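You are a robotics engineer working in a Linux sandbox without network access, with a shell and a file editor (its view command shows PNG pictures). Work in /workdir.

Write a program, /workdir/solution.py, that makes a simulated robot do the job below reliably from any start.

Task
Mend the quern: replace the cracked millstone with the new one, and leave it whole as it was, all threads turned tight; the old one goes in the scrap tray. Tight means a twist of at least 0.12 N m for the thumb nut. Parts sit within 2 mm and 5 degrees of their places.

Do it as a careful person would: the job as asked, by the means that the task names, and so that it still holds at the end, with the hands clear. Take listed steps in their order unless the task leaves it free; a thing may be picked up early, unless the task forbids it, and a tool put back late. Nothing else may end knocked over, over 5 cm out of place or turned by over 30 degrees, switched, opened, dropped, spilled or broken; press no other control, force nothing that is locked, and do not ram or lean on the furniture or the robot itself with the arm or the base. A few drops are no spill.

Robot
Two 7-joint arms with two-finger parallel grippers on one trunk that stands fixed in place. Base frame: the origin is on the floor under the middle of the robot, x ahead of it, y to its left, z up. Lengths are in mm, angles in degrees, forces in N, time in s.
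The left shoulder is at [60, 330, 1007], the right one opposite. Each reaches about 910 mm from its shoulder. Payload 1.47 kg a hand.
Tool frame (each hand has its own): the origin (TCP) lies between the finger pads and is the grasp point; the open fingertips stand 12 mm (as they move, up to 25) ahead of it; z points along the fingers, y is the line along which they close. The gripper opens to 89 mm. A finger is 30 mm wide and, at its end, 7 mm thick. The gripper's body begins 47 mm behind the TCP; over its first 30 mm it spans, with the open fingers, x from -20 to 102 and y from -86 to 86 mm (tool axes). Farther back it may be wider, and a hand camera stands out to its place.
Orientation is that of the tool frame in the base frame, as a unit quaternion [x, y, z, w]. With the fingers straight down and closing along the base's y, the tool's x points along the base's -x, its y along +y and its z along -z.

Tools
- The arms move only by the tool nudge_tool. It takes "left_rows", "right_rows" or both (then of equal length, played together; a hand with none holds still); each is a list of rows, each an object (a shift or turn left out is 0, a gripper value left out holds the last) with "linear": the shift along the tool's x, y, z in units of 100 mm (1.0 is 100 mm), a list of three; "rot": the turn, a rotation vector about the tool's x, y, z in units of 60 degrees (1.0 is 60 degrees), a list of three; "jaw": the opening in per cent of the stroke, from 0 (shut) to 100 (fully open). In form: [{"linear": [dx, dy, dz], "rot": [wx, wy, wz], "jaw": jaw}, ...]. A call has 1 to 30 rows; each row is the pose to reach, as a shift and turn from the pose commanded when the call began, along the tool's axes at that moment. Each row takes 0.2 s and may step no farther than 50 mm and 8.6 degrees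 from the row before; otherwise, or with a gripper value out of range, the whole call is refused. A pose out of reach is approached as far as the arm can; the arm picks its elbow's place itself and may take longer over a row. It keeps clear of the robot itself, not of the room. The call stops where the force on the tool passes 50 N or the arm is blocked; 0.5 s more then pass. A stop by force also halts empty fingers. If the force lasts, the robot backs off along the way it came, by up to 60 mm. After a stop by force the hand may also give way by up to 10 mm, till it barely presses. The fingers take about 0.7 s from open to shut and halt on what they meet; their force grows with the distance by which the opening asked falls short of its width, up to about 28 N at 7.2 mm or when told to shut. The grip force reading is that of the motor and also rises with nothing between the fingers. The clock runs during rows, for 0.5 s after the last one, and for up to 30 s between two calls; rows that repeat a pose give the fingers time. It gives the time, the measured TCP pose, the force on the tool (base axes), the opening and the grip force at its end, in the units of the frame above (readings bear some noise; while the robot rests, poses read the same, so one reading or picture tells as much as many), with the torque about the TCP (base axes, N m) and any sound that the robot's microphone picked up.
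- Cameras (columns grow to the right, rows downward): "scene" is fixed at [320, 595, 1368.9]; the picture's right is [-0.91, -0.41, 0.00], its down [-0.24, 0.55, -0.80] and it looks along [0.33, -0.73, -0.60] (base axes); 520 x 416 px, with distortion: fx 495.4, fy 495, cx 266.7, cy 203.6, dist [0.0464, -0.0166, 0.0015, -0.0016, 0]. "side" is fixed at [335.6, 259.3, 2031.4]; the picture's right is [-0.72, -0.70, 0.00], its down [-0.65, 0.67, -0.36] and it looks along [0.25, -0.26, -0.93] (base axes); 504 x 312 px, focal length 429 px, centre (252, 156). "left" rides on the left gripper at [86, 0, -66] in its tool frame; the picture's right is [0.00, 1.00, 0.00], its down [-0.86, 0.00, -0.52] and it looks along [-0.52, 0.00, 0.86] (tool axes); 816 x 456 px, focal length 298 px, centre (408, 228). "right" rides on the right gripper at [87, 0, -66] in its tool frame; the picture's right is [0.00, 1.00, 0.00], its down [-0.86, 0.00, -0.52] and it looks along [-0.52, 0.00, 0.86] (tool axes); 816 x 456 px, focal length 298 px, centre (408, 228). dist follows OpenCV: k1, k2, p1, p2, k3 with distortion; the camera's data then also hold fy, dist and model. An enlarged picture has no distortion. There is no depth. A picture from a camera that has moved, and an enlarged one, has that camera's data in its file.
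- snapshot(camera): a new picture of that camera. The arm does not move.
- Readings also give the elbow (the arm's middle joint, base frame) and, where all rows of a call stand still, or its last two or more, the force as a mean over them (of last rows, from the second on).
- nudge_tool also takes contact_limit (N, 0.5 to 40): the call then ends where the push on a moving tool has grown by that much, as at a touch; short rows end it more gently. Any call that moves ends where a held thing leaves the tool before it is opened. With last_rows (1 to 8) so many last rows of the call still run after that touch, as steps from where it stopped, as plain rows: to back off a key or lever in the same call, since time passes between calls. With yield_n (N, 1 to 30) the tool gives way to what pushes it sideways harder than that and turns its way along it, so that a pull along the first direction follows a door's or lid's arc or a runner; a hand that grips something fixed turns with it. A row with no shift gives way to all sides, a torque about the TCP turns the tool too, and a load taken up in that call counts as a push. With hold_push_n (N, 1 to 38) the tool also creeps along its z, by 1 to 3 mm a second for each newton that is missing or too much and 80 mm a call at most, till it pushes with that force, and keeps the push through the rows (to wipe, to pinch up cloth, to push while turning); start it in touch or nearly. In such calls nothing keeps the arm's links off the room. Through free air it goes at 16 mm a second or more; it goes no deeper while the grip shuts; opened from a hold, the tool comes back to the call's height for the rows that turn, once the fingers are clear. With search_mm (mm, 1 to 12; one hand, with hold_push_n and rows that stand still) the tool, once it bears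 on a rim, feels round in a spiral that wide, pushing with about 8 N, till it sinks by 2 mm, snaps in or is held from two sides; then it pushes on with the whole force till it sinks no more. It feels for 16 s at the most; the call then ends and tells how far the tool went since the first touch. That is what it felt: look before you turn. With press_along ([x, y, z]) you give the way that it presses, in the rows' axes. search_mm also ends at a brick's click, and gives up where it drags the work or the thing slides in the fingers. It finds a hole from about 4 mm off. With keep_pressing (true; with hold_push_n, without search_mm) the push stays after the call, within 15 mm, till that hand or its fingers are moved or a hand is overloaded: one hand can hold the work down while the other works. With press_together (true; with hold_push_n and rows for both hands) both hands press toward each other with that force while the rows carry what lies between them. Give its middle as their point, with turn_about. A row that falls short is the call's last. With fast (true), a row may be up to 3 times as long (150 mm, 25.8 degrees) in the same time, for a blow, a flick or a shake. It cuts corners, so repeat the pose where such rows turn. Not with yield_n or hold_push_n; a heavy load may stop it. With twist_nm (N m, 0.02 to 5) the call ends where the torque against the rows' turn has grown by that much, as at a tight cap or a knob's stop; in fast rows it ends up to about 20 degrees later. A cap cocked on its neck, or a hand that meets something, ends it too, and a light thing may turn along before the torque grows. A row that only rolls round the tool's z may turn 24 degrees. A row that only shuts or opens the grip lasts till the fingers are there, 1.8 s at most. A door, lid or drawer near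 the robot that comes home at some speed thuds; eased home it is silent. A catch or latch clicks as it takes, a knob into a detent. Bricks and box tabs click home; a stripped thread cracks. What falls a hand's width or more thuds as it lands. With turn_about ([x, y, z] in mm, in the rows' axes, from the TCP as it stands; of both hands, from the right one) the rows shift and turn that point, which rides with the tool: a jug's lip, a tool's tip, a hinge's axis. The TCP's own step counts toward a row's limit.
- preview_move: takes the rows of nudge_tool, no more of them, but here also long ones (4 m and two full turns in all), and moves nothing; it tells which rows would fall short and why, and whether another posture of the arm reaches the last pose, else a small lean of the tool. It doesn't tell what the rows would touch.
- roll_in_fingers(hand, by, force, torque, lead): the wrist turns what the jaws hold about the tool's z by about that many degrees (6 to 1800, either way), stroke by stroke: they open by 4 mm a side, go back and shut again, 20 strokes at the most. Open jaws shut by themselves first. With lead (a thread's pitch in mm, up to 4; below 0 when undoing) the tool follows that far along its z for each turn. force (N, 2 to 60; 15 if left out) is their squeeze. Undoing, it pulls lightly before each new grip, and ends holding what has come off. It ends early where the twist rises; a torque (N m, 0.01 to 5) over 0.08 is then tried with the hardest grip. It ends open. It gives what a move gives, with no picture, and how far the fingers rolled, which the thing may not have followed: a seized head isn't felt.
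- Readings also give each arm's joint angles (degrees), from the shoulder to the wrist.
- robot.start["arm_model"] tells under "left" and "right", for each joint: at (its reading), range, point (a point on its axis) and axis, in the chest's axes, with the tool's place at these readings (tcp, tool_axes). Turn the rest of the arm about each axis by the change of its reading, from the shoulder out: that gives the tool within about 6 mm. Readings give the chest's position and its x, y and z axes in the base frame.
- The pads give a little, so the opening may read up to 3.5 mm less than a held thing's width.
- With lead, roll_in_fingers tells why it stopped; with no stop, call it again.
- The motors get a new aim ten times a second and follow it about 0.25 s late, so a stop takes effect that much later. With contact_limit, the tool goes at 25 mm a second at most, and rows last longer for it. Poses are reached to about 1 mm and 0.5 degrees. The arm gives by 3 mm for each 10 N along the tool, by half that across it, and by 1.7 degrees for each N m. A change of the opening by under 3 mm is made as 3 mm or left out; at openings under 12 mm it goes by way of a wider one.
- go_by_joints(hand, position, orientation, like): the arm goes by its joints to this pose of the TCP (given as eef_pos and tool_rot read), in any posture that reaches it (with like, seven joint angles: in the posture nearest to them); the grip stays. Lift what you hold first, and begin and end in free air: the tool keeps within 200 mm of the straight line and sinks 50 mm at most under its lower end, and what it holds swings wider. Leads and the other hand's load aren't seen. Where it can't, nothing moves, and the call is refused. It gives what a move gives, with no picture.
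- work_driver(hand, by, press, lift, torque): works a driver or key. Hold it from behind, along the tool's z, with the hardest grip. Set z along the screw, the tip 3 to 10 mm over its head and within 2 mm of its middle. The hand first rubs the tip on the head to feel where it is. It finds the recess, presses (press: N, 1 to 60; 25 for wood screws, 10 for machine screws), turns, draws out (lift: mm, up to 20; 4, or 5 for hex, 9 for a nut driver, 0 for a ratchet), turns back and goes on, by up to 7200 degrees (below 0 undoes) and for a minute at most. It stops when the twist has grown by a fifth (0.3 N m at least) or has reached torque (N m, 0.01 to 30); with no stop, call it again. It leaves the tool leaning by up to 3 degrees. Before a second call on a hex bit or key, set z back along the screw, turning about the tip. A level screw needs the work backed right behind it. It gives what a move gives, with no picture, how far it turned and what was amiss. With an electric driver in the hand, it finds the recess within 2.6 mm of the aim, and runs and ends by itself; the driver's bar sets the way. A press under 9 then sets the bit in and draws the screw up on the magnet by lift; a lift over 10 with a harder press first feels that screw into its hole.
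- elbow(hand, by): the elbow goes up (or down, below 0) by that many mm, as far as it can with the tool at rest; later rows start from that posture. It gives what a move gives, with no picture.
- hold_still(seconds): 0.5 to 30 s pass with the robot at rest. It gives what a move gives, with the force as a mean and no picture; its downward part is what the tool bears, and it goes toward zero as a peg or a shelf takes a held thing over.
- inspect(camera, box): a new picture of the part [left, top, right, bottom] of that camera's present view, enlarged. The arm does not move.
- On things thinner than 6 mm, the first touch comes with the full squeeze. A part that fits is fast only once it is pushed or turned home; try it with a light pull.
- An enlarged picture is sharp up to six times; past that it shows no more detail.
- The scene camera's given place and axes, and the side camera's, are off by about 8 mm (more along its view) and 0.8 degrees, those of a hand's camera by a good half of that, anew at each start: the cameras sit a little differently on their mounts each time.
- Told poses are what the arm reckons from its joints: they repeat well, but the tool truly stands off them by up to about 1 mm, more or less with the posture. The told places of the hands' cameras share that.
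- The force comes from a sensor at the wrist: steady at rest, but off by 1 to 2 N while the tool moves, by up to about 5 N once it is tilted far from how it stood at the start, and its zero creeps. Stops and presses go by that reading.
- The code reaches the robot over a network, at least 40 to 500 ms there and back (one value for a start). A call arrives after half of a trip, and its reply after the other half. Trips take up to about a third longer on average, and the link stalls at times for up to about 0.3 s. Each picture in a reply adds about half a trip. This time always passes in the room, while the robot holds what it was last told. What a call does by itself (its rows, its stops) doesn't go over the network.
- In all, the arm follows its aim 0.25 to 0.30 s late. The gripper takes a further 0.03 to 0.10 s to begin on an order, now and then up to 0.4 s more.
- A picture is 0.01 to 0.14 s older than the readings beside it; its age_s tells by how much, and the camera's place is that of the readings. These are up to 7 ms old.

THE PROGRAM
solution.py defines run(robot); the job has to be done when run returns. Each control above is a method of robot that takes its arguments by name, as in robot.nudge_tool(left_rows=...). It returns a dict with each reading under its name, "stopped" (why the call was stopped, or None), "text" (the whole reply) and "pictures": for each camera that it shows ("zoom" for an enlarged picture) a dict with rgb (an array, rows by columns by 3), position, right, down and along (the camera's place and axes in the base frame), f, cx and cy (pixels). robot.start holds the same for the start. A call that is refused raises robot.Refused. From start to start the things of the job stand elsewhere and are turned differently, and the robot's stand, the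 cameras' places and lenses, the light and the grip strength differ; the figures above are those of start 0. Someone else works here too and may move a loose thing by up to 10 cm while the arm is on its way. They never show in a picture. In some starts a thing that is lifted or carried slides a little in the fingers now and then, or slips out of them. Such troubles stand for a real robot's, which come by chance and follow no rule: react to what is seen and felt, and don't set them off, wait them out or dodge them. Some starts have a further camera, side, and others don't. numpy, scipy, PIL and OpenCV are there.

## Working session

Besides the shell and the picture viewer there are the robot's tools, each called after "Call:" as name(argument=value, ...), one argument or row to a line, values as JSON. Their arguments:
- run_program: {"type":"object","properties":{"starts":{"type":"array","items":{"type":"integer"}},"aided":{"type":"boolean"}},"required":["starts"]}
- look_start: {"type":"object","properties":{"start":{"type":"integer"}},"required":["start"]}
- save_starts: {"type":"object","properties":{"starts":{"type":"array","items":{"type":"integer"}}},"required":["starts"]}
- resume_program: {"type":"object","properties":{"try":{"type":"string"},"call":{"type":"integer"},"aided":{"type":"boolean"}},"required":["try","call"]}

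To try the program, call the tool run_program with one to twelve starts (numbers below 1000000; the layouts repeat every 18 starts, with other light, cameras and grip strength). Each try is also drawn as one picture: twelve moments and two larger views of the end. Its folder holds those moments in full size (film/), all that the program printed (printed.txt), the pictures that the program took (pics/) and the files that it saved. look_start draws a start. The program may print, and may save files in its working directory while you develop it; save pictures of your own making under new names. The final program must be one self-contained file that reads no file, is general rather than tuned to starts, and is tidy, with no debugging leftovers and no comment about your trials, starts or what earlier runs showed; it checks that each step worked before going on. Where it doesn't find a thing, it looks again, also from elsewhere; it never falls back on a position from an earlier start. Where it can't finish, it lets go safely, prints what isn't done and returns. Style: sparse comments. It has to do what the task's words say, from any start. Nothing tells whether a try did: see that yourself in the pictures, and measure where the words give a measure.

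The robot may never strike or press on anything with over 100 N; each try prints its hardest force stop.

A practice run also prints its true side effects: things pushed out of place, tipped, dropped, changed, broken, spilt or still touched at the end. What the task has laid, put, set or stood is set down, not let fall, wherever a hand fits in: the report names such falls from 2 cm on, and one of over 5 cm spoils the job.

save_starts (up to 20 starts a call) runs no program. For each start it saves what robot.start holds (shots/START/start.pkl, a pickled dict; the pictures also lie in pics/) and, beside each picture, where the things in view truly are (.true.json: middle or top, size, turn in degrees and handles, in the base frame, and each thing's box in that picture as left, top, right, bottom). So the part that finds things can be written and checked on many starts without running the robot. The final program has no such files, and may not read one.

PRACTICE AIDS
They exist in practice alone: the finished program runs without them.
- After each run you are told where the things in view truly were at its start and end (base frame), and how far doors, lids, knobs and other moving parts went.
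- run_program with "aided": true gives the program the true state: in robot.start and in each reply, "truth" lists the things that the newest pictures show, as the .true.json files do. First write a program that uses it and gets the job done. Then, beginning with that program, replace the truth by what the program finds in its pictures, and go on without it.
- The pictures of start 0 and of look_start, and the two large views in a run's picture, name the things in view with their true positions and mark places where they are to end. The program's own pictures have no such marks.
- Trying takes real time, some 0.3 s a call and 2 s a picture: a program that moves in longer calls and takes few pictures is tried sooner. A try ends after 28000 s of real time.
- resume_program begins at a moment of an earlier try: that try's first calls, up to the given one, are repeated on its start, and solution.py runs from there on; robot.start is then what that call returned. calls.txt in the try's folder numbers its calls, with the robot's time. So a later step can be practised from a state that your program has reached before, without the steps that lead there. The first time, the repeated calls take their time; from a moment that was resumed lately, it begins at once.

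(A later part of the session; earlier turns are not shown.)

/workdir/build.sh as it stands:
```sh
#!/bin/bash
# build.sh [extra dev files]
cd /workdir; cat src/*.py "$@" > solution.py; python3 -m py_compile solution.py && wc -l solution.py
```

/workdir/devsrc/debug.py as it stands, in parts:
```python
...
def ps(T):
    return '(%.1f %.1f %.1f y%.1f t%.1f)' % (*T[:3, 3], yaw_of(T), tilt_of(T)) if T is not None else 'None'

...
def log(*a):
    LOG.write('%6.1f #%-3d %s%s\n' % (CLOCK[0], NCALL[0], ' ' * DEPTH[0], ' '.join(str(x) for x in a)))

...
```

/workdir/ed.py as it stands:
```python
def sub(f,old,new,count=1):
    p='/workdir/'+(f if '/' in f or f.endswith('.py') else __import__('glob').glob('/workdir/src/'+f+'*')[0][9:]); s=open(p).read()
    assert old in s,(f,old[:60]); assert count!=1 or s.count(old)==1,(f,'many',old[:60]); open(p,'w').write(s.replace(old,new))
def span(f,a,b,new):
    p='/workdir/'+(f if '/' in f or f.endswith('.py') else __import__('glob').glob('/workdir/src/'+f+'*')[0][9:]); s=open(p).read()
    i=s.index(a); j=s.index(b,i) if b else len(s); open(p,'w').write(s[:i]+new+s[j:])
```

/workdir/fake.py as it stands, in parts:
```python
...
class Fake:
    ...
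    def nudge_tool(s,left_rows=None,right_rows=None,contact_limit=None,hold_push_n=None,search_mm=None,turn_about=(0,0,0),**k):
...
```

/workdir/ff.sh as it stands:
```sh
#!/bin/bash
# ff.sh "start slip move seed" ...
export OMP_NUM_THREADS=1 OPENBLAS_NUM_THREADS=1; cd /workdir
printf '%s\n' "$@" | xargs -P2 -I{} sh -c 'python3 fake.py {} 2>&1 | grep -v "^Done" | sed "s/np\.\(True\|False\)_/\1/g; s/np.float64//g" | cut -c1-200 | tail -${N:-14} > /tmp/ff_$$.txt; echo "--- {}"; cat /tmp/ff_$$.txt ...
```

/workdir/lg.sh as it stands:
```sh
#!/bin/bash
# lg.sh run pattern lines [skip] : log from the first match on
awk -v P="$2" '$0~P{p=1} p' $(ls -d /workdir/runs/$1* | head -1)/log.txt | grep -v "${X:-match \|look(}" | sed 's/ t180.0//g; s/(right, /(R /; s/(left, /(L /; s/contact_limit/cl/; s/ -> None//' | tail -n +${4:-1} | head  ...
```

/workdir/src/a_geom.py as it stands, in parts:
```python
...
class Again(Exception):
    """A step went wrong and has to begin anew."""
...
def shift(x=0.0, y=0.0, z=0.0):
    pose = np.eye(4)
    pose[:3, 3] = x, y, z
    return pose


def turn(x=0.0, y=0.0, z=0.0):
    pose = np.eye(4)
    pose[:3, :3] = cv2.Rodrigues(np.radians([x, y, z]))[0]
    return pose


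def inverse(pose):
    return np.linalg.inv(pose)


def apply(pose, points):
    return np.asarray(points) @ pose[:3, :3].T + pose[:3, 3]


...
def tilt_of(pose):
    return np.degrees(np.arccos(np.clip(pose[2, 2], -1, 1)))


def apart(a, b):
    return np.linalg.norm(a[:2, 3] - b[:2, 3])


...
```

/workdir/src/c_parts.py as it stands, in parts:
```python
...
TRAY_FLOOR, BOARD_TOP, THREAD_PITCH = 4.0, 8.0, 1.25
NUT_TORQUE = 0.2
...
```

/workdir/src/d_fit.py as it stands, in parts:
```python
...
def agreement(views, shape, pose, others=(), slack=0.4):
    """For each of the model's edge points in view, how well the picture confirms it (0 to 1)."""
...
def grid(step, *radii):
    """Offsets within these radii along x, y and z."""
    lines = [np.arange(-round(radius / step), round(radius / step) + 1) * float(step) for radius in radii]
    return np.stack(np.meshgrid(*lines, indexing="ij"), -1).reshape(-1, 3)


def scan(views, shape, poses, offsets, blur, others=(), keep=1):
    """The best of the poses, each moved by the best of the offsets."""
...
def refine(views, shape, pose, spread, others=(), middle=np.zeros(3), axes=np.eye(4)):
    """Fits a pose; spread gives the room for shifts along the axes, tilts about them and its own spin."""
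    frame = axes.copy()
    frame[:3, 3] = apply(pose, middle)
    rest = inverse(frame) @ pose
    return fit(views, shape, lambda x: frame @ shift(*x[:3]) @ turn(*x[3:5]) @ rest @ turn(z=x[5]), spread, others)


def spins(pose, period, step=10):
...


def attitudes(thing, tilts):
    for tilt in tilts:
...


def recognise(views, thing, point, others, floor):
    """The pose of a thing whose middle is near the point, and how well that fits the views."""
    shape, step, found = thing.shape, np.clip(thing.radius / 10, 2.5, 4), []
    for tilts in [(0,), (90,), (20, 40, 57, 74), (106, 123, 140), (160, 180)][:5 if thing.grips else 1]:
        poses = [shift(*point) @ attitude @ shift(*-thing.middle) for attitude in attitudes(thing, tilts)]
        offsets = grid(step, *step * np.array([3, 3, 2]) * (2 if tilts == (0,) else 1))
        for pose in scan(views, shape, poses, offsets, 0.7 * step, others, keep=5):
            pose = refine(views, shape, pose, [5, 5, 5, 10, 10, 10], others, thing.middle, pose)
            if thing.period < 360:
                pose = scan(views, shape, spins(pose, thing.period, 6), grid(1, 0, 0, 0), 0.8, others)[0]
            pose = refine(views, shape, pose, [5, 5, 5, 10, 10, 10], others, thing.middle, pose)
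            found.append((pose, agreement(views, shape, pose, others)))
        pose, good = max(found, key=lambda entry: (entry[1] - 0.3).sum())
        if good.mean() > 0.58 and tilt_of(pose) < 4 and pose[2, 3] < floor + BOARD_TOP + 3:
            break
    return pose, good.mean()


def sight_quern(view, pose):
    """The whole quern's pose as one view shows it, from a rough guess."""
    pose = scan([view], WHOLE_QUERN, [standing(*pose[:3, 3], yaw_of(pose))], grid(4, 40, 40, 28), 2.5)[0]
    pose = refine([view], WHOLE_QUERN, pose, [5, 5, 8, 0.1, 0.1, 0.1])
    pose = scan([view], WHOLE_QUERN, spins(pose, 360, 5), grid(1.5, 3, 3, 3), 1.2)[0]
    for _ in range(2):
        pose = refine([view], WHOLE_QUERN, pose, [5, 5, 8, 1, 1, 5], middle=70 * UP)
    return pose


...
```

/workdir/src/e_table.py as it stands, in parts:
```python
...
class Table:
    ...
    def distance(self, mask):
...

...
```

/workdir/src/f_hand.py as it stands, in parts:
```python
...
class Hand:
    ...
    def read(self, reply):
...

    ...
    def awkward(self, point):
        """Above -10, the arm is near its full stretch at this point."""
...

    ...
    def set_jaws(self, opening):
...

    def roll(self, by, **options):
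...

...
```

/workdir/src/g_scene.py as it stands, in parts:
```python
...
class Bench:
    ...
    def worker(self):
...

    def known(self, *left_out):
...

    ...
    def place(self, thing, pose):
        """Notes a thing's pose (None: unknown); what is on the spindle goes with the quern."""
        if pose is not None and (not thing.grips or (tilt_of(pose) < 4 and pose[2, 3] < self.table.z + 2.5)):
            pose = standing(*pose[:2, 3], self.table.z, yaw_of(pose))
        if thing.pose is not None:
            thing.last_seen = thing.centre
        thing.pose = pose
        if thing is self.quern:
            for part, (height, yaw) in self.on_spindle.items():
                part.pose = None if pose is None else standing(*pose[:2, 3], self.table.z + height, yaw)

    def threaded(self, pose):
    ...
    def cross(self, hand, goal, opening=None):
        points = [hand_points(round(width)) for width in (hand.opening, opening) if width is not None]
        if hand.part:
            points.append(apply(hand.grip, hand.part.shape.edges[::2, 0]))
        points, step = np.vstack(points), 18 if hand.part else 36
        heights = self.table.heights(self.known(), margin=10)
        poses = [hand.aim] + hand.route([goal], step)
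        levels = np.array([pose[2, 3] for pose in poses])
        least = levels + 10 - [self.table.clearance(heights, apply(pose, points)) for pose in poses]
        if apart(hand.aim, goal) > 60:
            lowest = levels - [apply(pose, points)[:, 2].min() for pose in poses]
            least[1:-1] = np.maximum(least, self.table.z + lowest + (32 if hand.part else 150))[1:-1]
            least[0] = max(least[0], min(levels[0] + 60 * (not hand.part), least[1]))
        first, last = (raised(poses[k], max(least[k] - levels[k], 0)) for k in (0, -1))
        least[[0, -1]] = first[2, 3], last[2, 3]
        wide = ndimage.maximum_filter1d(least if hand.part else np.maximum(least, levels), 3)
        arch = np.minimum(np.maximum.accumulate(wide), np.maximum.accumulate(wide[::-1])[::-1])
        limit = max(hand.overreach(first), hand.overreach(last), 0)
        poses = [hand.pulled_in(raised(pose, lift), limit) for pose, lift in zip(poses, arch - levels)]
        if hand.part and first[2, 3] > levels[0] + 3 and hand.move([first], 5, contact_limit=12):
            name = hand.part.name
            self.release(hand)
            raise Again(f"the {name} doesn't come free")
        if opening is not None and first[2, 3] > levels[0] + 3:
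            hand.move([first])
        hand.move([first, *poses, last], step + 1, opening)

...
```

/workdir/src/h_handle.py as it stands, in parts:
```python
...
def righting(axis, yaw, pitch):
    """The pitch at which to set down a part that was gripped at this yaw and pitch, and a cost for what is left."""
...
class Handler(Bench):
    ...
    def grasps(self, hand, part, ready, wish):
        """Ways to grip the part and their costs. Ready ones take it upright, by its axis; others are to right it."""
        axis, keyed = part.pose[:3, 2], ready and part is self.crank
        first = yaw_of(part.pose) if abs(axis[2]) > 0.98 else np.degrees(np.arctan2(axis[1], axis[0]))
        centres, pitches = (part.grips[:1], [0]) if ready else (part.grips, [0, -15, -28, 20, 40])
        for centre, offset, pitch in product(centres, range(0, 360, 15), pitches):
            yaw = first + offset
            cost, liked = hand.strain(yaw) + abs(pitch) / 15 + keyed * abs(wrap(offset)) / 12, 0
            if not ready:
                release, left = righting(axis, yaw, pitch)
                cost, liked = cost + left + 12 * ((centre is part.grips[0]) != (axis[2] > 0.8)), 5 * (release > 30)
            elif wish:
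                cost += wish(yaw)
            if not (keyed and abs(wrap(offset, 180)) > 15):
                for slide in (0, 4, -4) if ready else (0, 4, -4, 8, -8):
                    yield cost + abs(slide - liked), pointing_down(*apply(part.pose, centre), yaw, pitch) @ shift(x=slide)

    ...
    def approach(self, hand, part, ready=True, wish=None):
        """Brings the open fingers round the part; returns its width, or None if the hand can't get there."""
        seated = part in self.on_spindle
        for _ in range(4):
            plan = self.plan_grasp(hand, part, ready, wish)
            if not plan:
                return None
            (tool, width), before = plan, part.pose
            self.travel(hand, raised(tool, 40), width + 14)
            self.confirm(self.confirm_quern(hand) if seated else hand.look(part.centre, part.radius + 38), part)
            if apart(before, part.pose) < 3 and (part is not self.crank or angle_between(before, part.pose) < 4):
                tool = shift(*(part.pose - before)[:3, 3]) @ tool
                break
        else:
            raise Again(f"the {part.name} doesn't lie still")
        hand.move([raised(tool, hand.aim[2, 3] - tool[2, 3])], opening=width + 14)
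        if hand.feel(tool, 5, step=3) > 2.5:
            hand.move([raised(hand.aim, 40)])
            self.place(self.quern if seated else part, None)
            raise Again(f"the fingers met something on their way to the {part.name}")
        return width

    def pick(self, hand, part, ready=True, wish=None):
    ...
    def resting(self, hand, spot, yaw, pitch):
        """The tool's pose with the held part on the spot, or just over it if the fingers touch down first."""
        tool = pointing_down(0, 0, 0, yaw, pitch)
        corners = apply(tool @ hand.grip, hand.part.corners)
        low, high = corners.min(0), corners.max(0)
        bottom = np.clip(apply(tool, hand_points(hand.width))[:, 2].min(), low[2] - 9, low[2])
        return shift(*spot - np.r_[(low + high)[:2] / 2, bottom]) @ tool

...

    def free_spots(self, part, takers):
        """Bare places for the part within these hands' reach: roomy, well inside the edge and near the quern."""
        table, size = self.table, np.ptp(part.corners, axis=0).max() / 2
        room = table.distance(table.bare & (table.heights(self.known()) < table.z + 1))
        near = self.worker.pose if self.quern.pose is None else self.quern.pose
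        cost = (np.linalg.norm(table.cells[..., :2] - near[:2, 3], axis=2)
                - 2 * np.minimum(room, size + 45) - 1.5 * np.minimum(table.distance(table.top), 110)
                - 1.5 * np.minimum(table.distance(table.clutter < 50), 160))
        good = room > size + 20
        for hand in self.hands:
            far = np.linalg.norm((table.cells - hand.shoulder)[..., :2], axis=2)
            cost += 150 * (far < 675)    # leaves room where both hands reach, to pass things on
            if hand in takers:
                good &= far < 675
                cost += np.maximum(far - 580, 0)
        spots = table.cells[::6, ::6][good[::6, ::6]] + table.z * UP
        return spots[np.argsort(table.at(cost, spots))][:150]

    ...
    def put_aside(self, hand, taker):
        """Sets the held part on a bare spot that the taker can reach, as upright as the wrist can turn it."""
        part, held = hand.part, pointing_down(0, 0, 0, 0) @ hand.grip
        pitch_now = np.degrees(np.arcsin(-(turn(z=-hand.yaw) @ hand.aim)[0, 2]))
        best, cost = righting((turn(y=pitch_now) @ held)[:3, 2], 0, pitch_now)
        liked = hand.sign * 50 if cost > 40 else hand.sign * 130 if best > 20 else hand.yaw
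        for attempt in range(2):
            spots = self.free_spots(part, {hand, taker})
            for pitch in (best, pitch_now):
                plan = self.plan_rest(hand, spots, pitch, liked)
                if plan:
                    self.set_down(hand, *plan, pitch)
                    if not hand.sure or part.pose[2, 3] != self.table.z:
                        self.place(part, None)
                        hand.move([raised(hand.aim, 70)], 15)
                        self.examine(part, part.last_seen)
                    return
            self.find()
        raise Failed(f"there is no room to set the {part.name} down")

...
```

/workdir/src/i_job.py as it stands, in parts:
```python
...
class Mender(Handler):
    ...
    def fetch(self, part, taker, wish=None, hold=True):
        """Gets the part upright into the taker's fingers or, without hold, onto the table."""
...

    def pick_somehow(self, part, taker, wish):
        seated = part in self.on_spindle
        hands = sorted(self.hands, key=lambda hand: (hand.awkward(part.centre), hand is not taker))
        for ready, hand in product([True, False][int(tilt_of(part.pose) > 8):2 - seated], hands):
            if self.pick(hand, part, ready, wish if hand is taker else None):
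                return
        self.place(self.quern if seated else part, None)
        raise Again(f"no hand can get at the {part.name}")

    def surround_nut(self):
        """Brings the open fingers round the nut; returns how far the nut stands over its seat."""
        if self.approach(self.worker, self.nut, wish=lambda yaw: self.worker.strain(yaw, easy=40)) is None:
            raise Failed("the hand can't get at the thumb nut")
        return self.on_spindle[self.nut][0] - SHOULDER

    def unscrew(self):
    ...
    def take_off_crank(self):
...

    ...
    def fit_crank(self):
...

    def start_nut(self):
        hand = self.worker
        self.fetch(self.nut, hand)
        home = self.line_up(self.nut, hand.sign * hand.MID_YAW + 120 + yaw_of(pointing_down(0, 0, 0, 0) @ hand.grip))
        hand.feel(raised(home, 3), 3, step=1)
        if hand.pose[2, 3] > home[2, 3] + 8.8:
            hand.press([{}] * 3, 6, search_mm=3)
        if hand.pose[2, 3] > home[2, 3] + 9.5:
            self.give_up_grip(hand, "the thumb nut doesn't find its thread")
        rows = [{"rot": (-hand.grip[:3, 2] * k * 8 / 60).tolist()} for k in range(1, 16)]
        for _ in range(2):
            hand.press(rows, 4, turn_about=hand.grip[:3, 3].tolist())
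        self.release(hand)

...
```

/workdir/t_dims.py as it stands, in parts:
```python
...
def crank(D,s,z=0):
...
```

```bash
cd /workdir; X="look(\|move(\|travel(\|match \|feel\|confirm(" W=170 ./lg.sh f0_2 "^ 37[0-9]" 16; echo; grep -n "no hand can" -B9 runs/f9_2/log.txt | grep -v "match\|travel\|move(" | cut -c1-200 | head -32; echo; grep -n "passed its" -B6 runs/f7_2/log.txt | cut -c1-170 | head -16;  grep "SLIP\|fell" -A0 /tmp/slip2.txt | tail -5; grep -n "patches crank\|recognise" runs/f7_2/log.txt | sed 's/\[\[shape.*->/->/' | head -14 | cut -c1-170
```

```text
 371.9 #142    approach -> 27 
 372.8 #143   set_jaws(R 0) at (565.1 -171.4 770.3 y170.2 t152.0) w26.1 F[0, 0, 0] j[17, 0, 0, 51] 
 372.8 #143   pick -> True 
 372.8 #143  put_aside(R right)
 372.8 #143   free_spots(thumb nut, [right]) -> array(150, 3)  
 372.8 #143   plan_rest(R array(150, 3), 60.00, -130)  cpu 0.8
 372.8 #144   plan_rest(R array(150, 3), -28.00, -130) -> [[565.0, -170.0, 739.9], 170]  
 372.8 #144   set_down(R [565.0, -170.0, 739.9], 170, -28.00)
 375.8 #147    measure_grip(view42)
 375.8 #147     measure_grip grip (-2.8 0.0 -5.7 y40.6 t152.0) sure True part (565.3 -170.9 778.5 y-145.8) T[@376 [565.3, -170.9, 778.7] foot 0 y-145 t180]
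 380.1 #148        stop: the force on the tool changed by as much as was asked
 382.4 #149        stop: the force on the tool changed by as much as was asked
 382.4 #149    release(right)
 383.3 #150     set_jaws(R 40.07) at (564.7 -170.9 770.0 y170.0 t152.0) w40.1 F[0, 0, 0] j[17, 0, 0, 51] 
 385.2 #151   examine(thumb nut, [564.6, -170.9, 750.6])
 397.6 #157    patches thumb nut [[565.0, -171.0, 755.0]]

380- 371.6 #141     pick -> False 
381- 371.6 #141    pick(left, new stone, False, <lambda>)
382- 371.6 #141     approach(left, new stone, False, <lambda>)
383- 371.6 #141      plan_grasp(left, new stone, False, <lambda>) -> None  
384- 371.6 #141     pick -> False 
385- 371.6 #141    pick(right, new stone, False, None)
386- 371.6 #141     approach(right, new stone, False, None)
387- 371.6 #141      plan_grasp(right, new stone, False, None) -> None  
388- 371.6 #141     pick -> False 
389: 371.6 #141    !! Again no hand can get at the new stone 
--
911- 715.8 #328    pick -> False 
912- 715.8 #328   pick(right, thumb nut, False, None)
913- 715.8 #328    approach(right, thumb nut, False, None)
914- 715.8 #328     plan_grasp(right, thumb nut, False, None) -> None  
915- 715.8 #328    pick -> False 
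916- 715.8 #328   pick(left, thumb nut, False, None)
917- 715.8 #328    approach(left, thumb nut, False, None)
918- 715.8 #328     plan_grasp(left, thumb nut, False, None) -> None  
919- 715.8 #328    pick -> False 
920: 715.8 #328   !! Again no hand can get at the thumb nut 
--
956- 738.4 #339    pick -> False 
957- 738.4 #339   pick(right, thumb nut, False, None)
958- 738.4 #339    approach(right, thumb nut, False, None)
959- 738.4 #339     plan_grasp(right, thumb nut, False, None) -> None  
960- 738.4 #339    pick -> False 
961- 738.4 #339   pick(left, thumb nut, False, None)
962- 738.4 #339    approach(left, thumb nut, False, None)
963- 738.4 #339     plan_grasp(left, thumb nut, False, None) -> None  
964- 738.4 #339    pick -> False 
965: 738.4 #339   !! Again no hand can get at the thumb nut 

341- 391.6 #144   recognise([view47, view48], crank, [515.5, -6.5, 834.7], [[shape, (519.0 -66.9 739.7 y9.3 t0.0)] of 5], 739.72) -> [(508.4 -8.9 831.8 y28.0 t76.4), 0.23
342- 391.6 #144  examine(crank, [564.2, -42.2, 754.7], 2)
343- 391.6 #144   travel(right, (564.2 -42.2 822.7 y-30.0 t180.0), 88.70)
344- 395.9 #145    move(right, [(564.2 -42.2 822.7 y-30.0 t180.0) of 15], 37, 88.70) -> False at (563.8 -42.1 822.9 y-30.0 t180.0) w88.7 F[0, 0, 0] j[30, 0, 0, -109] 
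345- 395.9 #146   look(right, [564.2, -42.2, 754.7], 61) -> view49  
346- 395.9 #146   travel(right, (564.2 -42.2 822.7 y-120.0 t180.0), 88.70)
347: 399.8 #147       stop: passed its limit
--
430- 489.2 #186   recognise([view65, view66], crank, [515.5, -6.5, 834.7], [[shape, (519.0 -66.9 739.7 y9.3 t0.0)] of 5], 739.72) -> [(507.6 -6.8 834.3 y30.4 t73.0), 0.23
431- 489.2 #186  examine(crank, [564.2, -42.2, 764.7], 2)
432- 489.2 #186   travel(right, (564.2 -42.2 832.7 y-30.0 t180.0), 88.70)
433- 493.3 #187    move(right, [(564.2 -42.2 832.7 y-30.0 t180.0) of 15], 37, 88.70) -> False at (564.3 -42.7 832.4 y-30.0 t180.0) w88.7 F[0, 0, 0] j[30, 0, 0, -109] 
434- 493.3 #188   look(right, [564.2, -42.2, 764.7], 61) -> view67  
435- 493.3 #188   travel(right, (564.2 -42.2 832.7 y-120.0 t180.0), 88.70)
436: 497.2 #189       stop: passed its limit
--
   [271] SLIP nut
   [271] nut fell 35, tilt 0 -> 0
--
   [306] SLIP crank
102: 100.1 #42    recognise([view16, view17], scrap tray, [553.5, -186.0, 754.7], -> [(554.7 -177.3 735.4 y-101.0 t3.5), 0.48]  cpu 1.6
114: 110.4 #47    recognise([view18, view19], new stone, [525.0, 307.5, 756.7], -> [(523.0 305.0 747.6 y-82.2 t0.1), 0.77]  cpu 1.9
189: 253.7 #77    recognise([view25, view26], thumb nut, [500.0, -20.0, 848.7], -> [(499.3 -19.3 859.1 y10.7 t179.7), 0.81]  cpu 5.6
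238: 295.5 #98    recognise([view31, view32], thumb nut, [520.0, -68.0, 750.7], -> [(519.0 -66.9 739.6 y9.3 t0.3), 0.66]  cpu 0.7
283: 319.6 #114  patches crank [[516.0, -6.0, 835.0]]
291: 327.0 #118   patches crank [[516.0, -10.0, 831.0], [509.0, 26.0, 807.0]]
292: 327.0 #118   recognise([view37, view38], crank, [515.5, -9.8, 830.7], -> [(507.0 -4.7 829.7 y35.9 t91.5), 0.25]  cpu 41.8
293: 327.0 #118   recognise([view37, view38], crank, [515.5, -6.5, 834.7], -> [(511.8 -16.5 829.2 y34.2 t76.9), 0.25]  cpu 42.2
307: 345.7 #126  patches crank [[516.0, -10.0, 835.0]]
315: 364.5 #132   patches crank [[512.0, 3.0, 831.0]]
316: 364.5 #132   recognise([view42, view43], crank, [512.2, 3.2, 830.7], -> [(524.6 9.9 825.6 y142.5 t56.3), 0.31]  cpu 40.1
317: 364.5 #132   recognise([view42, view43], crank, [515.5, -9.8, 834.7], -> [(517.6 -13.8 836.4 y-168.1 t104.2), 0.32]  cpu 44.1
331: 381.3 #139  patches crank [[516.0, -6.0, 835.0], [564.0, -42.0, 755.0]]
339: 391.6 #144   patches crank [[516.0, -10.0, 831.0], [509.0, 26.0, 807.0]]
```

```bash
cd /workdir; grep -n "recognise" runs/f9_2/log.txt | sed 's/\[\[shape.*->/->/' | tail -3 | cut -c1-190; grep "quern" runs/f9_2/log.txt | tail -2 | cut -c1-150; grep "confirm (" runs/f9_2/log.txt | tail -3|cut -c1-150;  grep "^ 3[5-7][0-9]" runs/f9_2/log.txt | grep -v "match\|travel\|move(\|look(" | head -20 | cut -c1-150
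```

```text
1124: 824.9 #382   recognise([view113, view114], thumb nut, [540.0, -88.0, 802.7], -> [(536.8 -83.8 794.6 y146.0 t0.3), 0.67]  cpu 6.6
1169: 847.5 #393   recognise([view118, view119], thumb nut, [540.0, -88.0, 802.7], -> [(536.8 -83.8 794.6 y146.0 t0.3), 0.67]  cpu 7.3
1214: 870.1 #404   recognise([view123, view124], thumb nut, [540.0, -88.0, 802.7], -> [(536.8 -83.8 794.6 y-4.2 t0.3), 0.67]  cpu 6.5
 602.9 #264    confirm(view74, quern)
 612.7 #271   confirm(view75, quern)
 355.5 #132 confirm(view40, scrap tray)
 355.5 #132  confirm -> None (615.3 -242.0 739.7 y-66.9 t0.0) T[@355 [615.5, -241.8, 740.0] foot 0 y-67 t0]
 355.5 #132 set_down(right, [615.3, -242.0, 743.7], -127.00, 0)
 357.6 #134  measure_grip(view41)
 357.6 #134   measure_grip -> None grip (-0.2 0.1 -24.9 y29.9 t0.1) sure True part (615.3 -242.0 757.5 y-97.1 t0.1) T[@358 [615.3, -241.9, 758.0] foot
 361.7 #135      stop: the force on the tool changed by as much as was asked
 364.0 #136      stop: the force on the tool changed by as much as was asked
 364.0 #136  feel(right, (615.2 -242.1 758.6 y-127.0 t180.0), 2.50) -> 9.48 at (615.3 -242.1 768.1 y-127.0 t180.0) w56.9 F[0, 0, 0] j[9, 0, 0, -12] 
 364.0 #136  release(right)
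 364.9 #137   set_jaws(right, 70.92) -> None at (615.3 -242.1 768.1 y-127.0 t180.0) w70.9 F[0, 0, 0] j[9, 0, 0, -12] 
 368.1 #140 confirm(view42, scrap tray)
 368.1 #140  confirm -> None (615.5 -241.8 739.7 y-67.0 t0.0) T[@368 [615.5, -241.8, 740.0] foot 0 y-67 t0]
 368.1 #140 confirm(view42, cracked stone)
 368.1 #140  confirm -> None (615.3 -242.1 743.3 y-97.2 t0.1) T[@368 [615.4, -241.9, 743.9] foot 0 y-97 t0]
 368.1 #140 ==== STEP fit_new_stone [('right', [-1.18, 1.22, -6.46, -0.07, 0.14, 0.11]), ('left', [3.51, -6.21, 4.9, -0.08, -0.2, -0.01])]
 368.1 #140 mount(new stone, -97.02)
 368.1 #140  slide_on(new stone, -97.02)
 368.1 #140   fetch(new stone, left, <lambda>)
 368.1 #140    pick(left, new stone, True, <lambda>)
 368.1 #140     approach(left, new stone, True, <lambda>)
```

```bash
cd /workdir; python3 - <<'E'
from ed import *
span('d','def recognise(','def sight_quern','''def recognise(views, thing, point, others, floor):
    """The pose of a thing whose middle is near the point, and how well that fits the views."""
    shape, step, found = thing.shape, np.clip(thing.radius / 10, 2.5, 4), []
    loose = 1.0 if thing.grips else 0.01
    spread = [5, 5, 5 * loose, 10 * loose, 10 * loose, 10]
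    searches = [((0,), 9), ((90,), 6), ((20, 40, 57, 74), 3), ((106, 123, 140), 3), ((160, 180), 3)]
    for tilts, width in searches[:5 if thing.grips else 1]:
        poses = [shift(*point) @ attitude @ shift(*-thing.middle) for attitude in attitudes(thing, tilts)]
        offsets = grid(step, width * step, width * step, (1 + width / 3) * step * loose)
        for pose in scan(views, shape, poses, offsets, 0.7 * step, others, keep=5):
            pose = refine(views, shape, pose, spread, others, thing.middle, pose)
            if thing.period < 360:
                pose = scan(views, shape, spins(pose, thing.period, 6), grid(1, 0, 0, 0), 0.8, others)[0]
            pose = refine(views, shape, pose, spread, others, thing.middle, pose)
            found.append((pose, agreement(views, shape, pose, others)))
        pose, good = max(found, key=lambda entry: (entry[1] - 0.3).sum())
        if good.mean() > 0.58 and tilt_of(pose) < 4 and pose[2, 3] < floor + BOARD_TOP + 3:
            break
    return pose, good.mean()


''')
sub('h','low[2] - 9, low[2])','low[2] - 12, low[2])')
sub('h','for pitch in (best, pitch_now):','for pitch in (best, 0.85 * best, 0.7 * best, pitch_now):')
sub('h','for slide in (0, 4, -4) if ready else (0, 4, -4, 8, -8):','for slide in (0, 4, -4, 8, -8):')
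sub('g','''        least = levels + 10 - [''','''        lost = any(thing.pose is None and thing is not hand.part for thing in self.things)
        least = levels + (40 if lost else 10) - [''')
sub('i','''        self.place(self.quern if seated else part, None)
        raise Again(f"no hand can get at the {part.name}")
''','''        if part is self.nut and self.crank in self.on_spindle and apart(part.pose, self.quern.pose) < 90:
            return self.take_off_crank()
        self.place(self.quern if seated else part, None)
        raise Again(f"no hand can get at the {part.name}")
''')
sub('i','''        self.fetch(self.nut, hand)
        home =''','''        self.fetch(self.nut, hand)
        if self.crank not in self.on_spindle:    # it was in the way of a fallen nut
            self.fit_crank()
            self.fetch(self.nut, hand)
        home =''')
E
./build.sh devsrc/debug.py; N=30 ./ff.sh "0 0.025 0.003 2" "7 0.025 0.003 2" "10 0.025 0.003 2" "9 0.025 0.003 2" | sed 's/{.*yaw/ yaw/' | grep -v "^Trying again: the .* slipped"
```

```text
1641 solution.py
--- 0 0.025 0.003 2
   [55] MOVED tray
   [226] SLIP nut
   [226] nut fell 13, tilt 90 -> 92
   [276] nut fell -0, tilt 92 -> 92
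   [302] SLIP nut
   [302] nut fell 11, tilt 180 -> 180
   [347] nut fell 10, tilt 92 -> 92
   [455] MOVED nut
   [471] SLIP new
   [471] new fell 35, tilt 0 -> 0
Trying again: the thumb nut isn't where it was.
   [611] SLIP nut
   [611] nut fell 11, tilt 180 -> 180
   [661] nut fell 10, tilt 92 -> 92
VERDICT 0 OK  yaw': (-0.1), 't': 871}
--- 7 0.025 0.003 2
   [230] SLIP nut
   [230] nut fell -84, tilt 180 -> 180
   [281] nut fell -0, tilt 180 -> 180
   [329] nut fell 10, tilt 92 -> 92
   [367] nut fell -0, tilt 92 -> 92
   [398] nut fell -0, tilt 92 -> 92
   [428] nut fell -0, tilt 92 -> 92
   [458] nut fell -0, tilt 92 -> 92
   [489] nut fell 0, tilt 92 -> 92
   [519] nut fell -0, tilt 92 -> 92
Stopped: the thumb nut can't be got upright. Not done: take off the thumb nut; take off the crank; put the cracked stone in the scrap tray; fit the new stone; fit the crank; screw the thumb nut tight;
VERDICT 7 FAIL  yaw': (0.0), 't': 536}
--- 10 0.025 0.003 2
   [218] SLIP nut
   [218] nut fell 35, tilt 0 -> 0
   [230] MOVED new
   [283] SLIP old
   [317] SLIP old
   [317] old fell 6, tilt 90 -> 90
   [357] SLIP old
   [357] old fell 35, tilt 0 -> 0
Trying again: the new stone isn't where it was.
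VERDICT 10 OK  yaw': (0.1), 't': 668}
--- 9 0.025 0.003 2
   [104] MOVED tray
   [108] MOVED tray
   [228] SLIP nut
   [228] nut fell 21, tilt 90 -> 92
   [258] MOVED new
   [315] SLIP crank
   [315] crank fell 35, tilt 0 -> 0
   [356] SLIP old
   [356] old fell 6, tilt 90 -> 90
Trying again: no hand can get at the new stone.
VERDICT 9 OK  yaw': (-0.2), 't': 700}
```

```bash
cd /workdir; X="look(\|move(\|travel(\|match \|feel\|confirm(\|patches\|possible" W=150 ./lg.sh f7_2 "^ 37[0-9]" 30; grep -n "no hand can" -B22 runs/f9_2/log.txt | grep  "plan_grasp\|STEP" | cut -c1-120; grep "recognise.*new stone" runs/f9_2/log.txt | sed 's/\[\[shape.*->/->/' | cut -c1-170
```

```text
 377.9 #137    recognise([view37, view38], thumb nut, [474.6, -82.4, 749.7], [[shape, (510.0 20.0 829.7 y-78.1 t0.0)] of 5], 739.72) -> [(474.6 -91.7 
 377.9 #137  pick(R thumb nut, False, None)
 377.9 #137   approach(R thumb nut, False, None)
 377.9 #138    plan_grasp(R thumb nut, False, None) -> [(474.6 -79.1 769.6 y-90.0 t160.0), 28]  
 381.0 #140     confirm (474.6 -91.5 754.2 y90.0 t91.7) T[@381 [474.6, -91.7, 754.7] foot 0 y90 t92]
 385.8 #142    approach -> 28 
 386.7 #143   set_jaws(R 0) at (474.6 -78.7 769.9 y-90.0 t160.0) w27.0 F[0, 0, 0] j[31, 0, 0, -49] 
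 386.7 #143   pick -> True 
 386.7 #143  put_aside(R right)
 386.7 #143   free_spots(thumb nut, [right]) -> array(150, 3)  
 386.7 #144   plan_rest(R array(150, 3), 20.00, -50) -> [[475.0, -80.0, 739.7], 270]  
 386.7 #144   set_down(R [475.0, -80.0, 739.7], 270, 20.00)
 389.9 #147    measure_grip(view40)
 389.9 #147     measure_grip grip (17.4 0.0 -10.4 y-179.8 t111.7) sure True part (474.6 -91.7 772.1 y90.0 t91.7) T[@390 [474.6, -91.9, 772.7] foot 0 y
 394.6 #148        stop: the force on the tool changed by as much as was asked
 396.9 #149        stop: the force on the tool changed by as much as was asked
 396.9 #149    release(right)
 397.8 #150     set_jaws(R 41.01) at (474.8 -79.4 769.7 y-90.0 t160.0) w41.0 F[0, 0, 0] j[31, 0, 0, -49] 
 399.7 #151   examine(thumb nut, [474.8, -79.2, 753.6])
 408.1 #155    recognise([view41, view42], thumb nut, [474.8, -83.2, 749.6], [[shape, (510.0 20.0 829.7 y-78.1 t0.0)] of 5], 739.72) -> [(474.8 -92.3 
 408.1 #155  pick(R thumb nut, False, None)
 408.1 #155   approach(R thumb nut, False, None)
 408.1 #156    plan_grasp(R thumb nut, False, None) -> [(474.8 -79.7 769.6 y-90.0 t160.0), 28]  
 411.2 #158     confirm (474.8 -92.1 754.3 y90.0 t91.7) T[@411 [474.8, -92.4, 754.7] foot 0 y90 t92]
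 416.0 #160    approach -> 28 
 416.9 #161   set_jaws(R 0) at (475.2 -79.5 769.7 y-90.0 t160.0) w27.0 F[0, 0, 0] j[31, 0, 0, -49] 
 416.9 #161   pick -> True 
 416.9 #161  put_aside(R right)
 416.9 #161   free_spots(thumb nut, [right]) -> array(150, 3)  
 416.9 #162   plan_rest(R array(150, 3), 20.00, -50) -> [[475.0, -80.0, 739.7], 270]  
466- 447.9 #181 ==== STEP fit_new_stone [('right', [-1.18, 1.22, -6.46, -0.07, 0.14, 0.11]), ('left', [3.51, -6.21, 4.9,
473- 451.4 #182      plan_grasp(left, new stone, True, <lambda>) -> None  
477- 451.4 #182      plan_grasp(right, new stone, True, None) -> None  
481- 451.4 #182      plan_grasp(left, new stone, False, <lambda>) -> None  
485- 451.4 #182      plan_grasp(right, new stone, False, None) -> None  
 112.0 #47    recognise([view18, view19], new stone, [660.0, 157.5, 754.7], -> [(661.9 156.0 747.8 y162.2 t0.2), 0.76]  cpu 3.2
 469.7 #192   recognise([view56, view57], new stone, [615.0, 120.0, 748.7], -> [(616.3 118.4 747.7 y162.2 t0.1), 0.74]  cpu 2.2
```

```bash
cd /workdir; python3 - <<'E'
from ed import *
span('h','    def free_spots(self','        good = room','''    def free_spots(self, part, takers, toppled):
        """Bare places for the part within these hands' reach: roomy, well inside the edge and near the quern."""
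        table, size = self.table, np.ptp(part.corners, axis=0).max() / 2
        heights = table.heights(self.known()) - table.z
        room = table.distance(table.bare & (heights < 1))
        near = self.worker.pose if self.quern.pose is None else self.quern.pose
        cost = (np.linalg.norm(table.cells[..., :2] - near[:2, 3], axis=2)
                - 2 * np.minimum(room, size + 45) - 1.5 * np.minimum(table.distance(table.top), 110)
                - 1.5 * np.minimum(table.distance(table.clutter < 50), 160))
        if toppled:    # the hand will have to lean over it, and a new place gives new ways to grip it
            cost -= 2 * np.minimum(table.distance(heights < 50), 130)
            cost += 150 * (np.linalg.norm((table.cells - part.last_seen)[..., :2], axis=2) < 40)
''')
sub('h','''        best, cost = righting((turn(y=pitch_now) @ held)[:3, 2], 0, pitch_now)
''','''        axis = (turn(y=pitch_now) @ held)[:3, 2]
        best, cost = righting(axis, 0, pitch_now)
''')
sub('h','spots = self.free_spots(part, {hand, taker})','spots = self.free_spots(part, {hand, taker}, toppled=cost > 15)')
sub('h','''        part.pose = None
        self.on_spindle.pop''','''        self.place(part, None)
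        self.on_spindle.pop''')
E
./build.sh devsrc/debug.py; cat > devsrc/drops.py <<'E'

# ---------------------------------------------------------------- DEV ONLY: let go of parts on purpose
import random
RNG = random.Random(int(time.time() * 1000) % 100000)
DROPPED = []
_move = Hand.move
def move(self, poses, step=30.0, opening=None, **options):
    if self.part and len(poses) > 4 and DROPPED.count(self.part.name) < (2 if self.part.name == 'thumb nut' else 1) and RNG.random() < 0.55:
        k = RNG.randrange(1, len(poses)); DROPPED.append(self.part.name)
        _move(self, poses[:k + 1], step, opening, **options)
        log('DROP', self.part.name, ps(self.pose @ self.grip)); print('DROP', self.part.name, ps(self.pose @ self.grip))
        self.robot.nudge_tool(**{self.side + '_rows': [{'jaw': min(100, (self.width + 4) / .887)}]})
        self.set_jaws(0)
        return _move(self, poses[k:], step, opening, **options)
    return _move(self, poses, step, opening, **options)
Hand.move = move

_screw = Mender.screw_on_nut
def screw_on_nut(self):
    _screw(self)
    hand = self.worker
    hand.set_jaws(0); hand.aim = hand.pose
    out = []
    for k in range(14):
        reply = self.robot.nudge_tool(**{hand.side + '_rows': [{'rot': [0, 0, -0.5 / 60]}] * 3})
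        hand.read(reply); out.append((round(hand.yaw, 1), round(reply[hand.side + '_moment'][2], 3)))
    print('UNDO', [(float(a), b) for a, b in out]); hand.aim = hand.pose
    hand.set_jaws(42)
    self.surround_nut(); hand.roll(1800, torque=NUT_TORQUE)
Mender.screw_on_nut = screw_on_nut
E
N=30 ./ff.sh "7 0.025 0.003 2" "12 0.025 0.003 2" "13 0.025 0.003 2" "14 0.025 0.003 2" | sed 's/{.*yaw/ yaw/' | grep -v "^Trying again: the .* slipped"
```

```text
1646 solution.py
--- 12 0.025 0.003 2
   [28] MOVED tray
   [277] SLIP old
   [277] old fell -49, tilt 90 -> 90
   [290] MOVED tray
   [351] SLIP old
VERDICT 12 OK  yaw': (-0.5), 't': 644}
--- 7 0.025 0.003 2
   [304] nut fell 21, tilt 90 -> 92
   [344] SLIP nut
   [344] nut fell 11, tilt 180 -> 180
   [385] SLIP nut
   [385] nut fell 21, tilt 90 -> 92
   [428] SLIP nut
   [428] nut fell 35, tilt 0 -> 0
   [498] SLIP old
   [512] MOVED nut
   [571] SLIP new
   [571] new fell -2, tilt 90 -> 90
   [619] new fell -0, tilt 90 -> 90
   [645] SLIP new
   [645] new fell 6, tilt 90 -> 90
   [754] SLIP crank
   [754] crank fell 35, tilt 0 -> 0
   [798] SLIP crank
   [798] crank fell 35, tilt 0 -> 0
Trying again: the thumb nut isn't where it was.
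   [882] MOVED nut
VERDICT 7 OK  yaw': (0.3), 't': 1052}
--- 13 0.025 0.003 2
   [226] SLIP nut
   [226] nut fell 11, tilt 180 -> 180
   [270] nut fell 0, tilt 180 -> 180
   [297] SLIP nut
   [297] nut fell 11, tilt 180 -> 180
   [341] SLIP nut
   [377] nut fell 10, tilt 0 -> 0
Trying again: the thumb nut doesn't come free.
   [393] nut fell 10, tilt 0 -> 0
Trying again: the thumb nut doesn't come free.
Trying again: the fingers missed the thumb nut.
   [478] nut fell 10, tilt 0 -> 0
Trying again: the thumb nut doesn't come free.
   [496] nut fell 10, tilt 0 -> 0
Trying again: the thumb nut doesn't come free.
Trying again: the thumb nut isn't where it was.
   [513] MOVED new
   [538] nut fell 9, tilt 0 -> 0
Trying again: the thumb nut doesn't come free.
Stopped: too many things went wrong. Not done: take off the thumb nut; take off the crank; put the cracked stone in the scrap tray; fit the new stone; fit the crank; screw the thumb nut tight; see tha
VERDICT 13 FAIL  yaw': (0.0), 't': 545}
--- 14 0.025 0.003 2
   [81] MOVED tray
   [349] SLIP crank
   [349] crank fell 35, tilt 0 -> 0
   [400] SLIP crank
   [400] crank fell -34, tilt 180 -> 80
   [504] SLIP nut
   [504] nut fell 11, tilt 180 -> 180
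   [542] SLIP nut
   [542] nut fell 11, tilt 180 -> 180
   [584] nut fell -0, tilt 180 -> 180
   [616] nut fell 11, tilt 92 -> 92
   [675] SLIP nut
   [675] nut fell 35, tilt 0 -> 0
   [712] SLIP nut
   [712] nut fell 35, tilt 0 -> 0
VERDICT 14 OK  yaw': (0.5), 't': 912}
```

```bash
cd /workdir; X="look(\|travel(\|match \|confirm(\|patches\|possible" W=170 ./lg.sh f13_2 "^ 36[0-9]" 30 | sed 's/\[\[shape.*->/->/'; grep "quern\|confirm " runs/f13_2/log.txt | head -3 | cut -c1-150
```

```text
 363.2 #135    move(R [(608.0 -176.0 865.3 y-120.0) of 15], 37, 88.70) -> False at (607.5 -176.1 865.7 y-120.0) w88.7 F[0, 0, 0] j[16, 0, 0, -19] 
 363.2 #136   recognise([view41, view42], thumb nut, [620.0, -172.0, 788.7], -> [(612.9 -166.5 794.4 y0.2 t0.3),
 363.2 #136 fetch(thumb nut, right, hold=False)
 363.2 #136  pick(R thumb nut, True, None)
 363.2 #136   approach(R thumb nut, True, None)
 363.2 #137    plan_grasp(R thumb nut, True, None) -> [(612.8 -166.6 828.2 y-119.8), 28]  
 364.5 #138     move(R [(607.9 -176.0 906.0 y-120.0)]) -> False at (607.5 -176.1 905.9 y-120.0) w88.7 F[0, 0, 0] j[16, 0, 0, -19] 
 366.2 #139     move(R [(612.8 -166.6 870.4 y-119.8) of 4], 37, 42) -> False at (612.8 -166.9 870.2 y-119.8) w42.0 F[0, 0, 0] j[16, 0, 0, -19] 
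 366.2 #140     confirm (612.9 -166.5 794.4 y0.3 t0.3) T[@366 [612.9, -166.6, 794.9] foot 0 y120 t0]
 367.3 #141    move(R [(612.9 -166.6 870.3 y-119.8)], opening=42) -> False at (613.3 -166.7 870.7 y-119.8) w42.0 F[0, 0, 0] j[16, 0, 0, -19] 
 371.2 #142     move(R [(612.9 -166.6 828.2 y-119.8)], 3, cl=5) -> False at (613.0 -166.6 828.2 y-119.8) w42.0 F[0, 0, 0] j[16, 0, 0, -19] 
 371.2 #142    feel(R (612.9 -166.6 828.2 y-119.8), 5, step=3) -> 0.00 at (613.0 -166.6 828.2 y-119.8) w42.0 F[0, 0, 0] j[16, 0, 0, -19] 
 371.2 #142    approach -> 28 
 372.1 #143   set_jaws(R 0) at (613.0 -166.6 828.2 y-119.8) w27.0 F[0, 0, 0] j[16, 0, 0, -19] 
 372.1 #143   pick -> True 
 372.1 #143  put_aside(R right)
 372.1 #143   free_spots(thumb nut, [right], toppled=False) -> array(150, 3)  
 372.1 #144   plan_rest(R array(150, 3), -0.29, -119.84) -> [[520.0, -170.0, 739.7], -99.84]  
 372.1 #144   set_down(R [520.0, -170.0, 739.7], -99.84, -0.29)
 376.6 #145        stop: the force on the tool changed by as much as was asked
 376.6 #145     move(R [(612.9 -166.6 916.1 y-119.8)], 5, cl=12) -> True at (613.0 -166.7 837.8 y-119.8) w27.0 F[0, 0, 0] j[16, 0, 0, -19] 
 376.6 #145     release(right)
 377.5 #146      set_jaws(R 41.00) at (613.0 -166.7 837.8 y-119.8) w41.0 F[0, 0, 0] j[16, 0, 0, -19] 
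 377.5 #146     !! Again the thumb nut doesn't come free 
 377.5 #146 fetch(thumb nut, right, hold=False)
 377.5 #146  pick(R thumb nut, True, None)
 377.5 #146   approach(R thumb nut, True, None)
 377.5 #147    plan_grasp(R thumb nut, True, None) -> [(612.9 -166.6 837.8 y-104.7), 27]  
 379.0 #148     move(R [(613.0 -166.7 906.1 y-119.8)]) -> False at (613.1 -167.0 906.3 y-119.8) w41.0 F[0, 0, 0] j[16, 0, 0, -19] 
 380.9 #149     move(R [(612.9 -166.6 877.8 y-104.7) of 5], 37, 41) -> False at (612.6 -166.6 877.9 y-104.7) w41.0 F[0, 0, 0] j[16, 0, 0, -34] 
   0.0 #0    patches quern [[616.0, -99.0, 763.0]]
  21.3 #6      sight_quern(view3, (616.5 -99.0 738.0 y-0.0 t0.0)) -> (620.2 -103.5 741.2 y-95.8 t0.3)  cpu 1.4
  23.4 #8      sight_quern(view4, (620.2 -103.5 741.2 y-95.8 t0.3)) -> (620.1 -103.6 740.8 y-95.7 t0.3)  cpu 1.3
```

```bash
cd /workdir; python3 - <<'E'
from ed import *
span('i','    def pick_somehow(self','    def surround_nut','''    def pick_somehow(self, part, taker, wish):
        seated = part in self.on_spindle
        by_crank = part is self.nut and self.crank in self.on_spindle and apart(part.pose, self.quern.pose) < 90
        if by_crank and (abs(apply(inverse(self.crank.pose), part.centre) - (45, 0, -50)) < (30, 26, 50)).all():
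            return self.take_off_crank()
        hands = sorted(self.hands, key=lambda hand: (hand.awkward(part.centre), hand is not taker))
        for ready, hand in product([True, False][int(tilt_of(part.pose) > 8):2 - seated], hands):
            if self.pick(hand, part, ready, wish if hand is taker else None):
                return
        if by_crank:
            return self.take_off_crank()
        self.place(self.quern if seated else part, None)
        raise Again(f"no hand can get at the {part.name}")

''')
E
N=12 ./ff.sh "13 0.025 0.003 2" "15 0.025 0.003 2" | sed 's/{.*yaw/ yaw/' | grep -v "^Trying again: the .* slipped"; ./build.sh devsrc/debug.py devsrc/drops.py
```

```text
--- 13 0.025 0.003 2
   [836] SLIP nut
   [836] nut fell 35, tilt 0 -> 0
   [874] SLIP nut
   [874] nut fell 11, tilt 180 -> 180
   [920] nut fell 10, tilt 92 -> 92
   [988] SLIP nut
   [988] nut fell -87, tilt 180 -> 180
   [1037] nut fell 10, tilt 92 -> 92
VERDICT 13 OK  yaw': (0.3), 't': 1250}
--- 15 0.025 0.003 2
Trying again: the right hand was stopped on its way.
   [681] SLIP crank
   [681] crank fell 18, tilt 90 -> 80
   [735] SLIP crank
   [735] crank fell -8, tilt 180 -> 80
   [749] MOVED crank
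   [749] crank fell 0, tilt 80 -> 80
   [792] crank fell -0, tilt 80 -> 80
Trying again: the thumb nut isn't where it was.
VERDICT 15 OK  yaw': (0.2), 't': 1053}
1679 solution.py
```

```bash
cd /workdir; grep -n "passed its" -B9 runs/f15_2/log.txt | grep -v "match\|look(" | sed 's/\[\[shape.*->/->/' | cut -c1-170 | head -14; grep -n "passed its" -B400 runs/f15_2/log.txt | grep "slipped\|recognise" | sed 's/\[\[shape.*->/->/' | cut -c1-170 | tail -4
```

```text
209- 251.7 #81     approach -> 33 
210- 252.6 #82    set_jaws(right, 0) -> None at (500.8 -52.4 855.9 y-75.1 t180.0) w32.2 F[0, 0, 0] j[32, 0, 0, -64] 
211- 252.6 #82    pick -> True 
212- 252.6 #82   put_aside(right, right)
213- 252.6 #82    free_spots(crank, [right], toppled=False) -> array(150, 3)  
214- 252.6 #83    plan_rest(right, array(150, 3), -0.36, -75.11) -> [[415.0, -245.0, 739.8], -75.11]  
215- 252.6 #83    set_down(right, [415.0, -245.0, 739.8], -75.11, -0.36)
216- 252.6 #83     travel(right, (412.5 -224.6 780.1 y-75.1 t179.6))
217- 254.7 #84      move(right, [(501.1 -52.8 885.1 y-75.1 t180.0)], 5, contact_limit=12) -> False at (501.1 -53.1 885.0 y-75.1 t180.0) w32.2 F[0, 0, 0] j[32, 0, 0, -64] 
218: 259.2 #85         stop: passed its limit
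--
822- 665.9 #307      approach -> 33 
823- 666.8 #308     set_jaws(right, 0) -> None at (562.1 -92.5 859.0 y-107.5 t140.0) w32.2 F[0, 0, 0] j[25, 0, 0, -31] 
824- 666.8 #308     pick -> True 
672- 562.2 #253      !! Again the crank slipped out of the fingers 
697- 582.4 #264   recognise([view78, view79], crank, [489.5, -74.8, 852.8], -> [(487.7 -94.5 848.5 y83.3 t0.1), 0.82]  cpu 46.9
767- 633.3 #287        !! Again the crank slipped out of the fingers 
792- 653.1 #298   recognise([view86, view87], crank, [577.2, -84.5, 832.8], -> [(566.8 -79.6 848.1 y-104.7 t98.4), 0.60]  cpu 49.1
```

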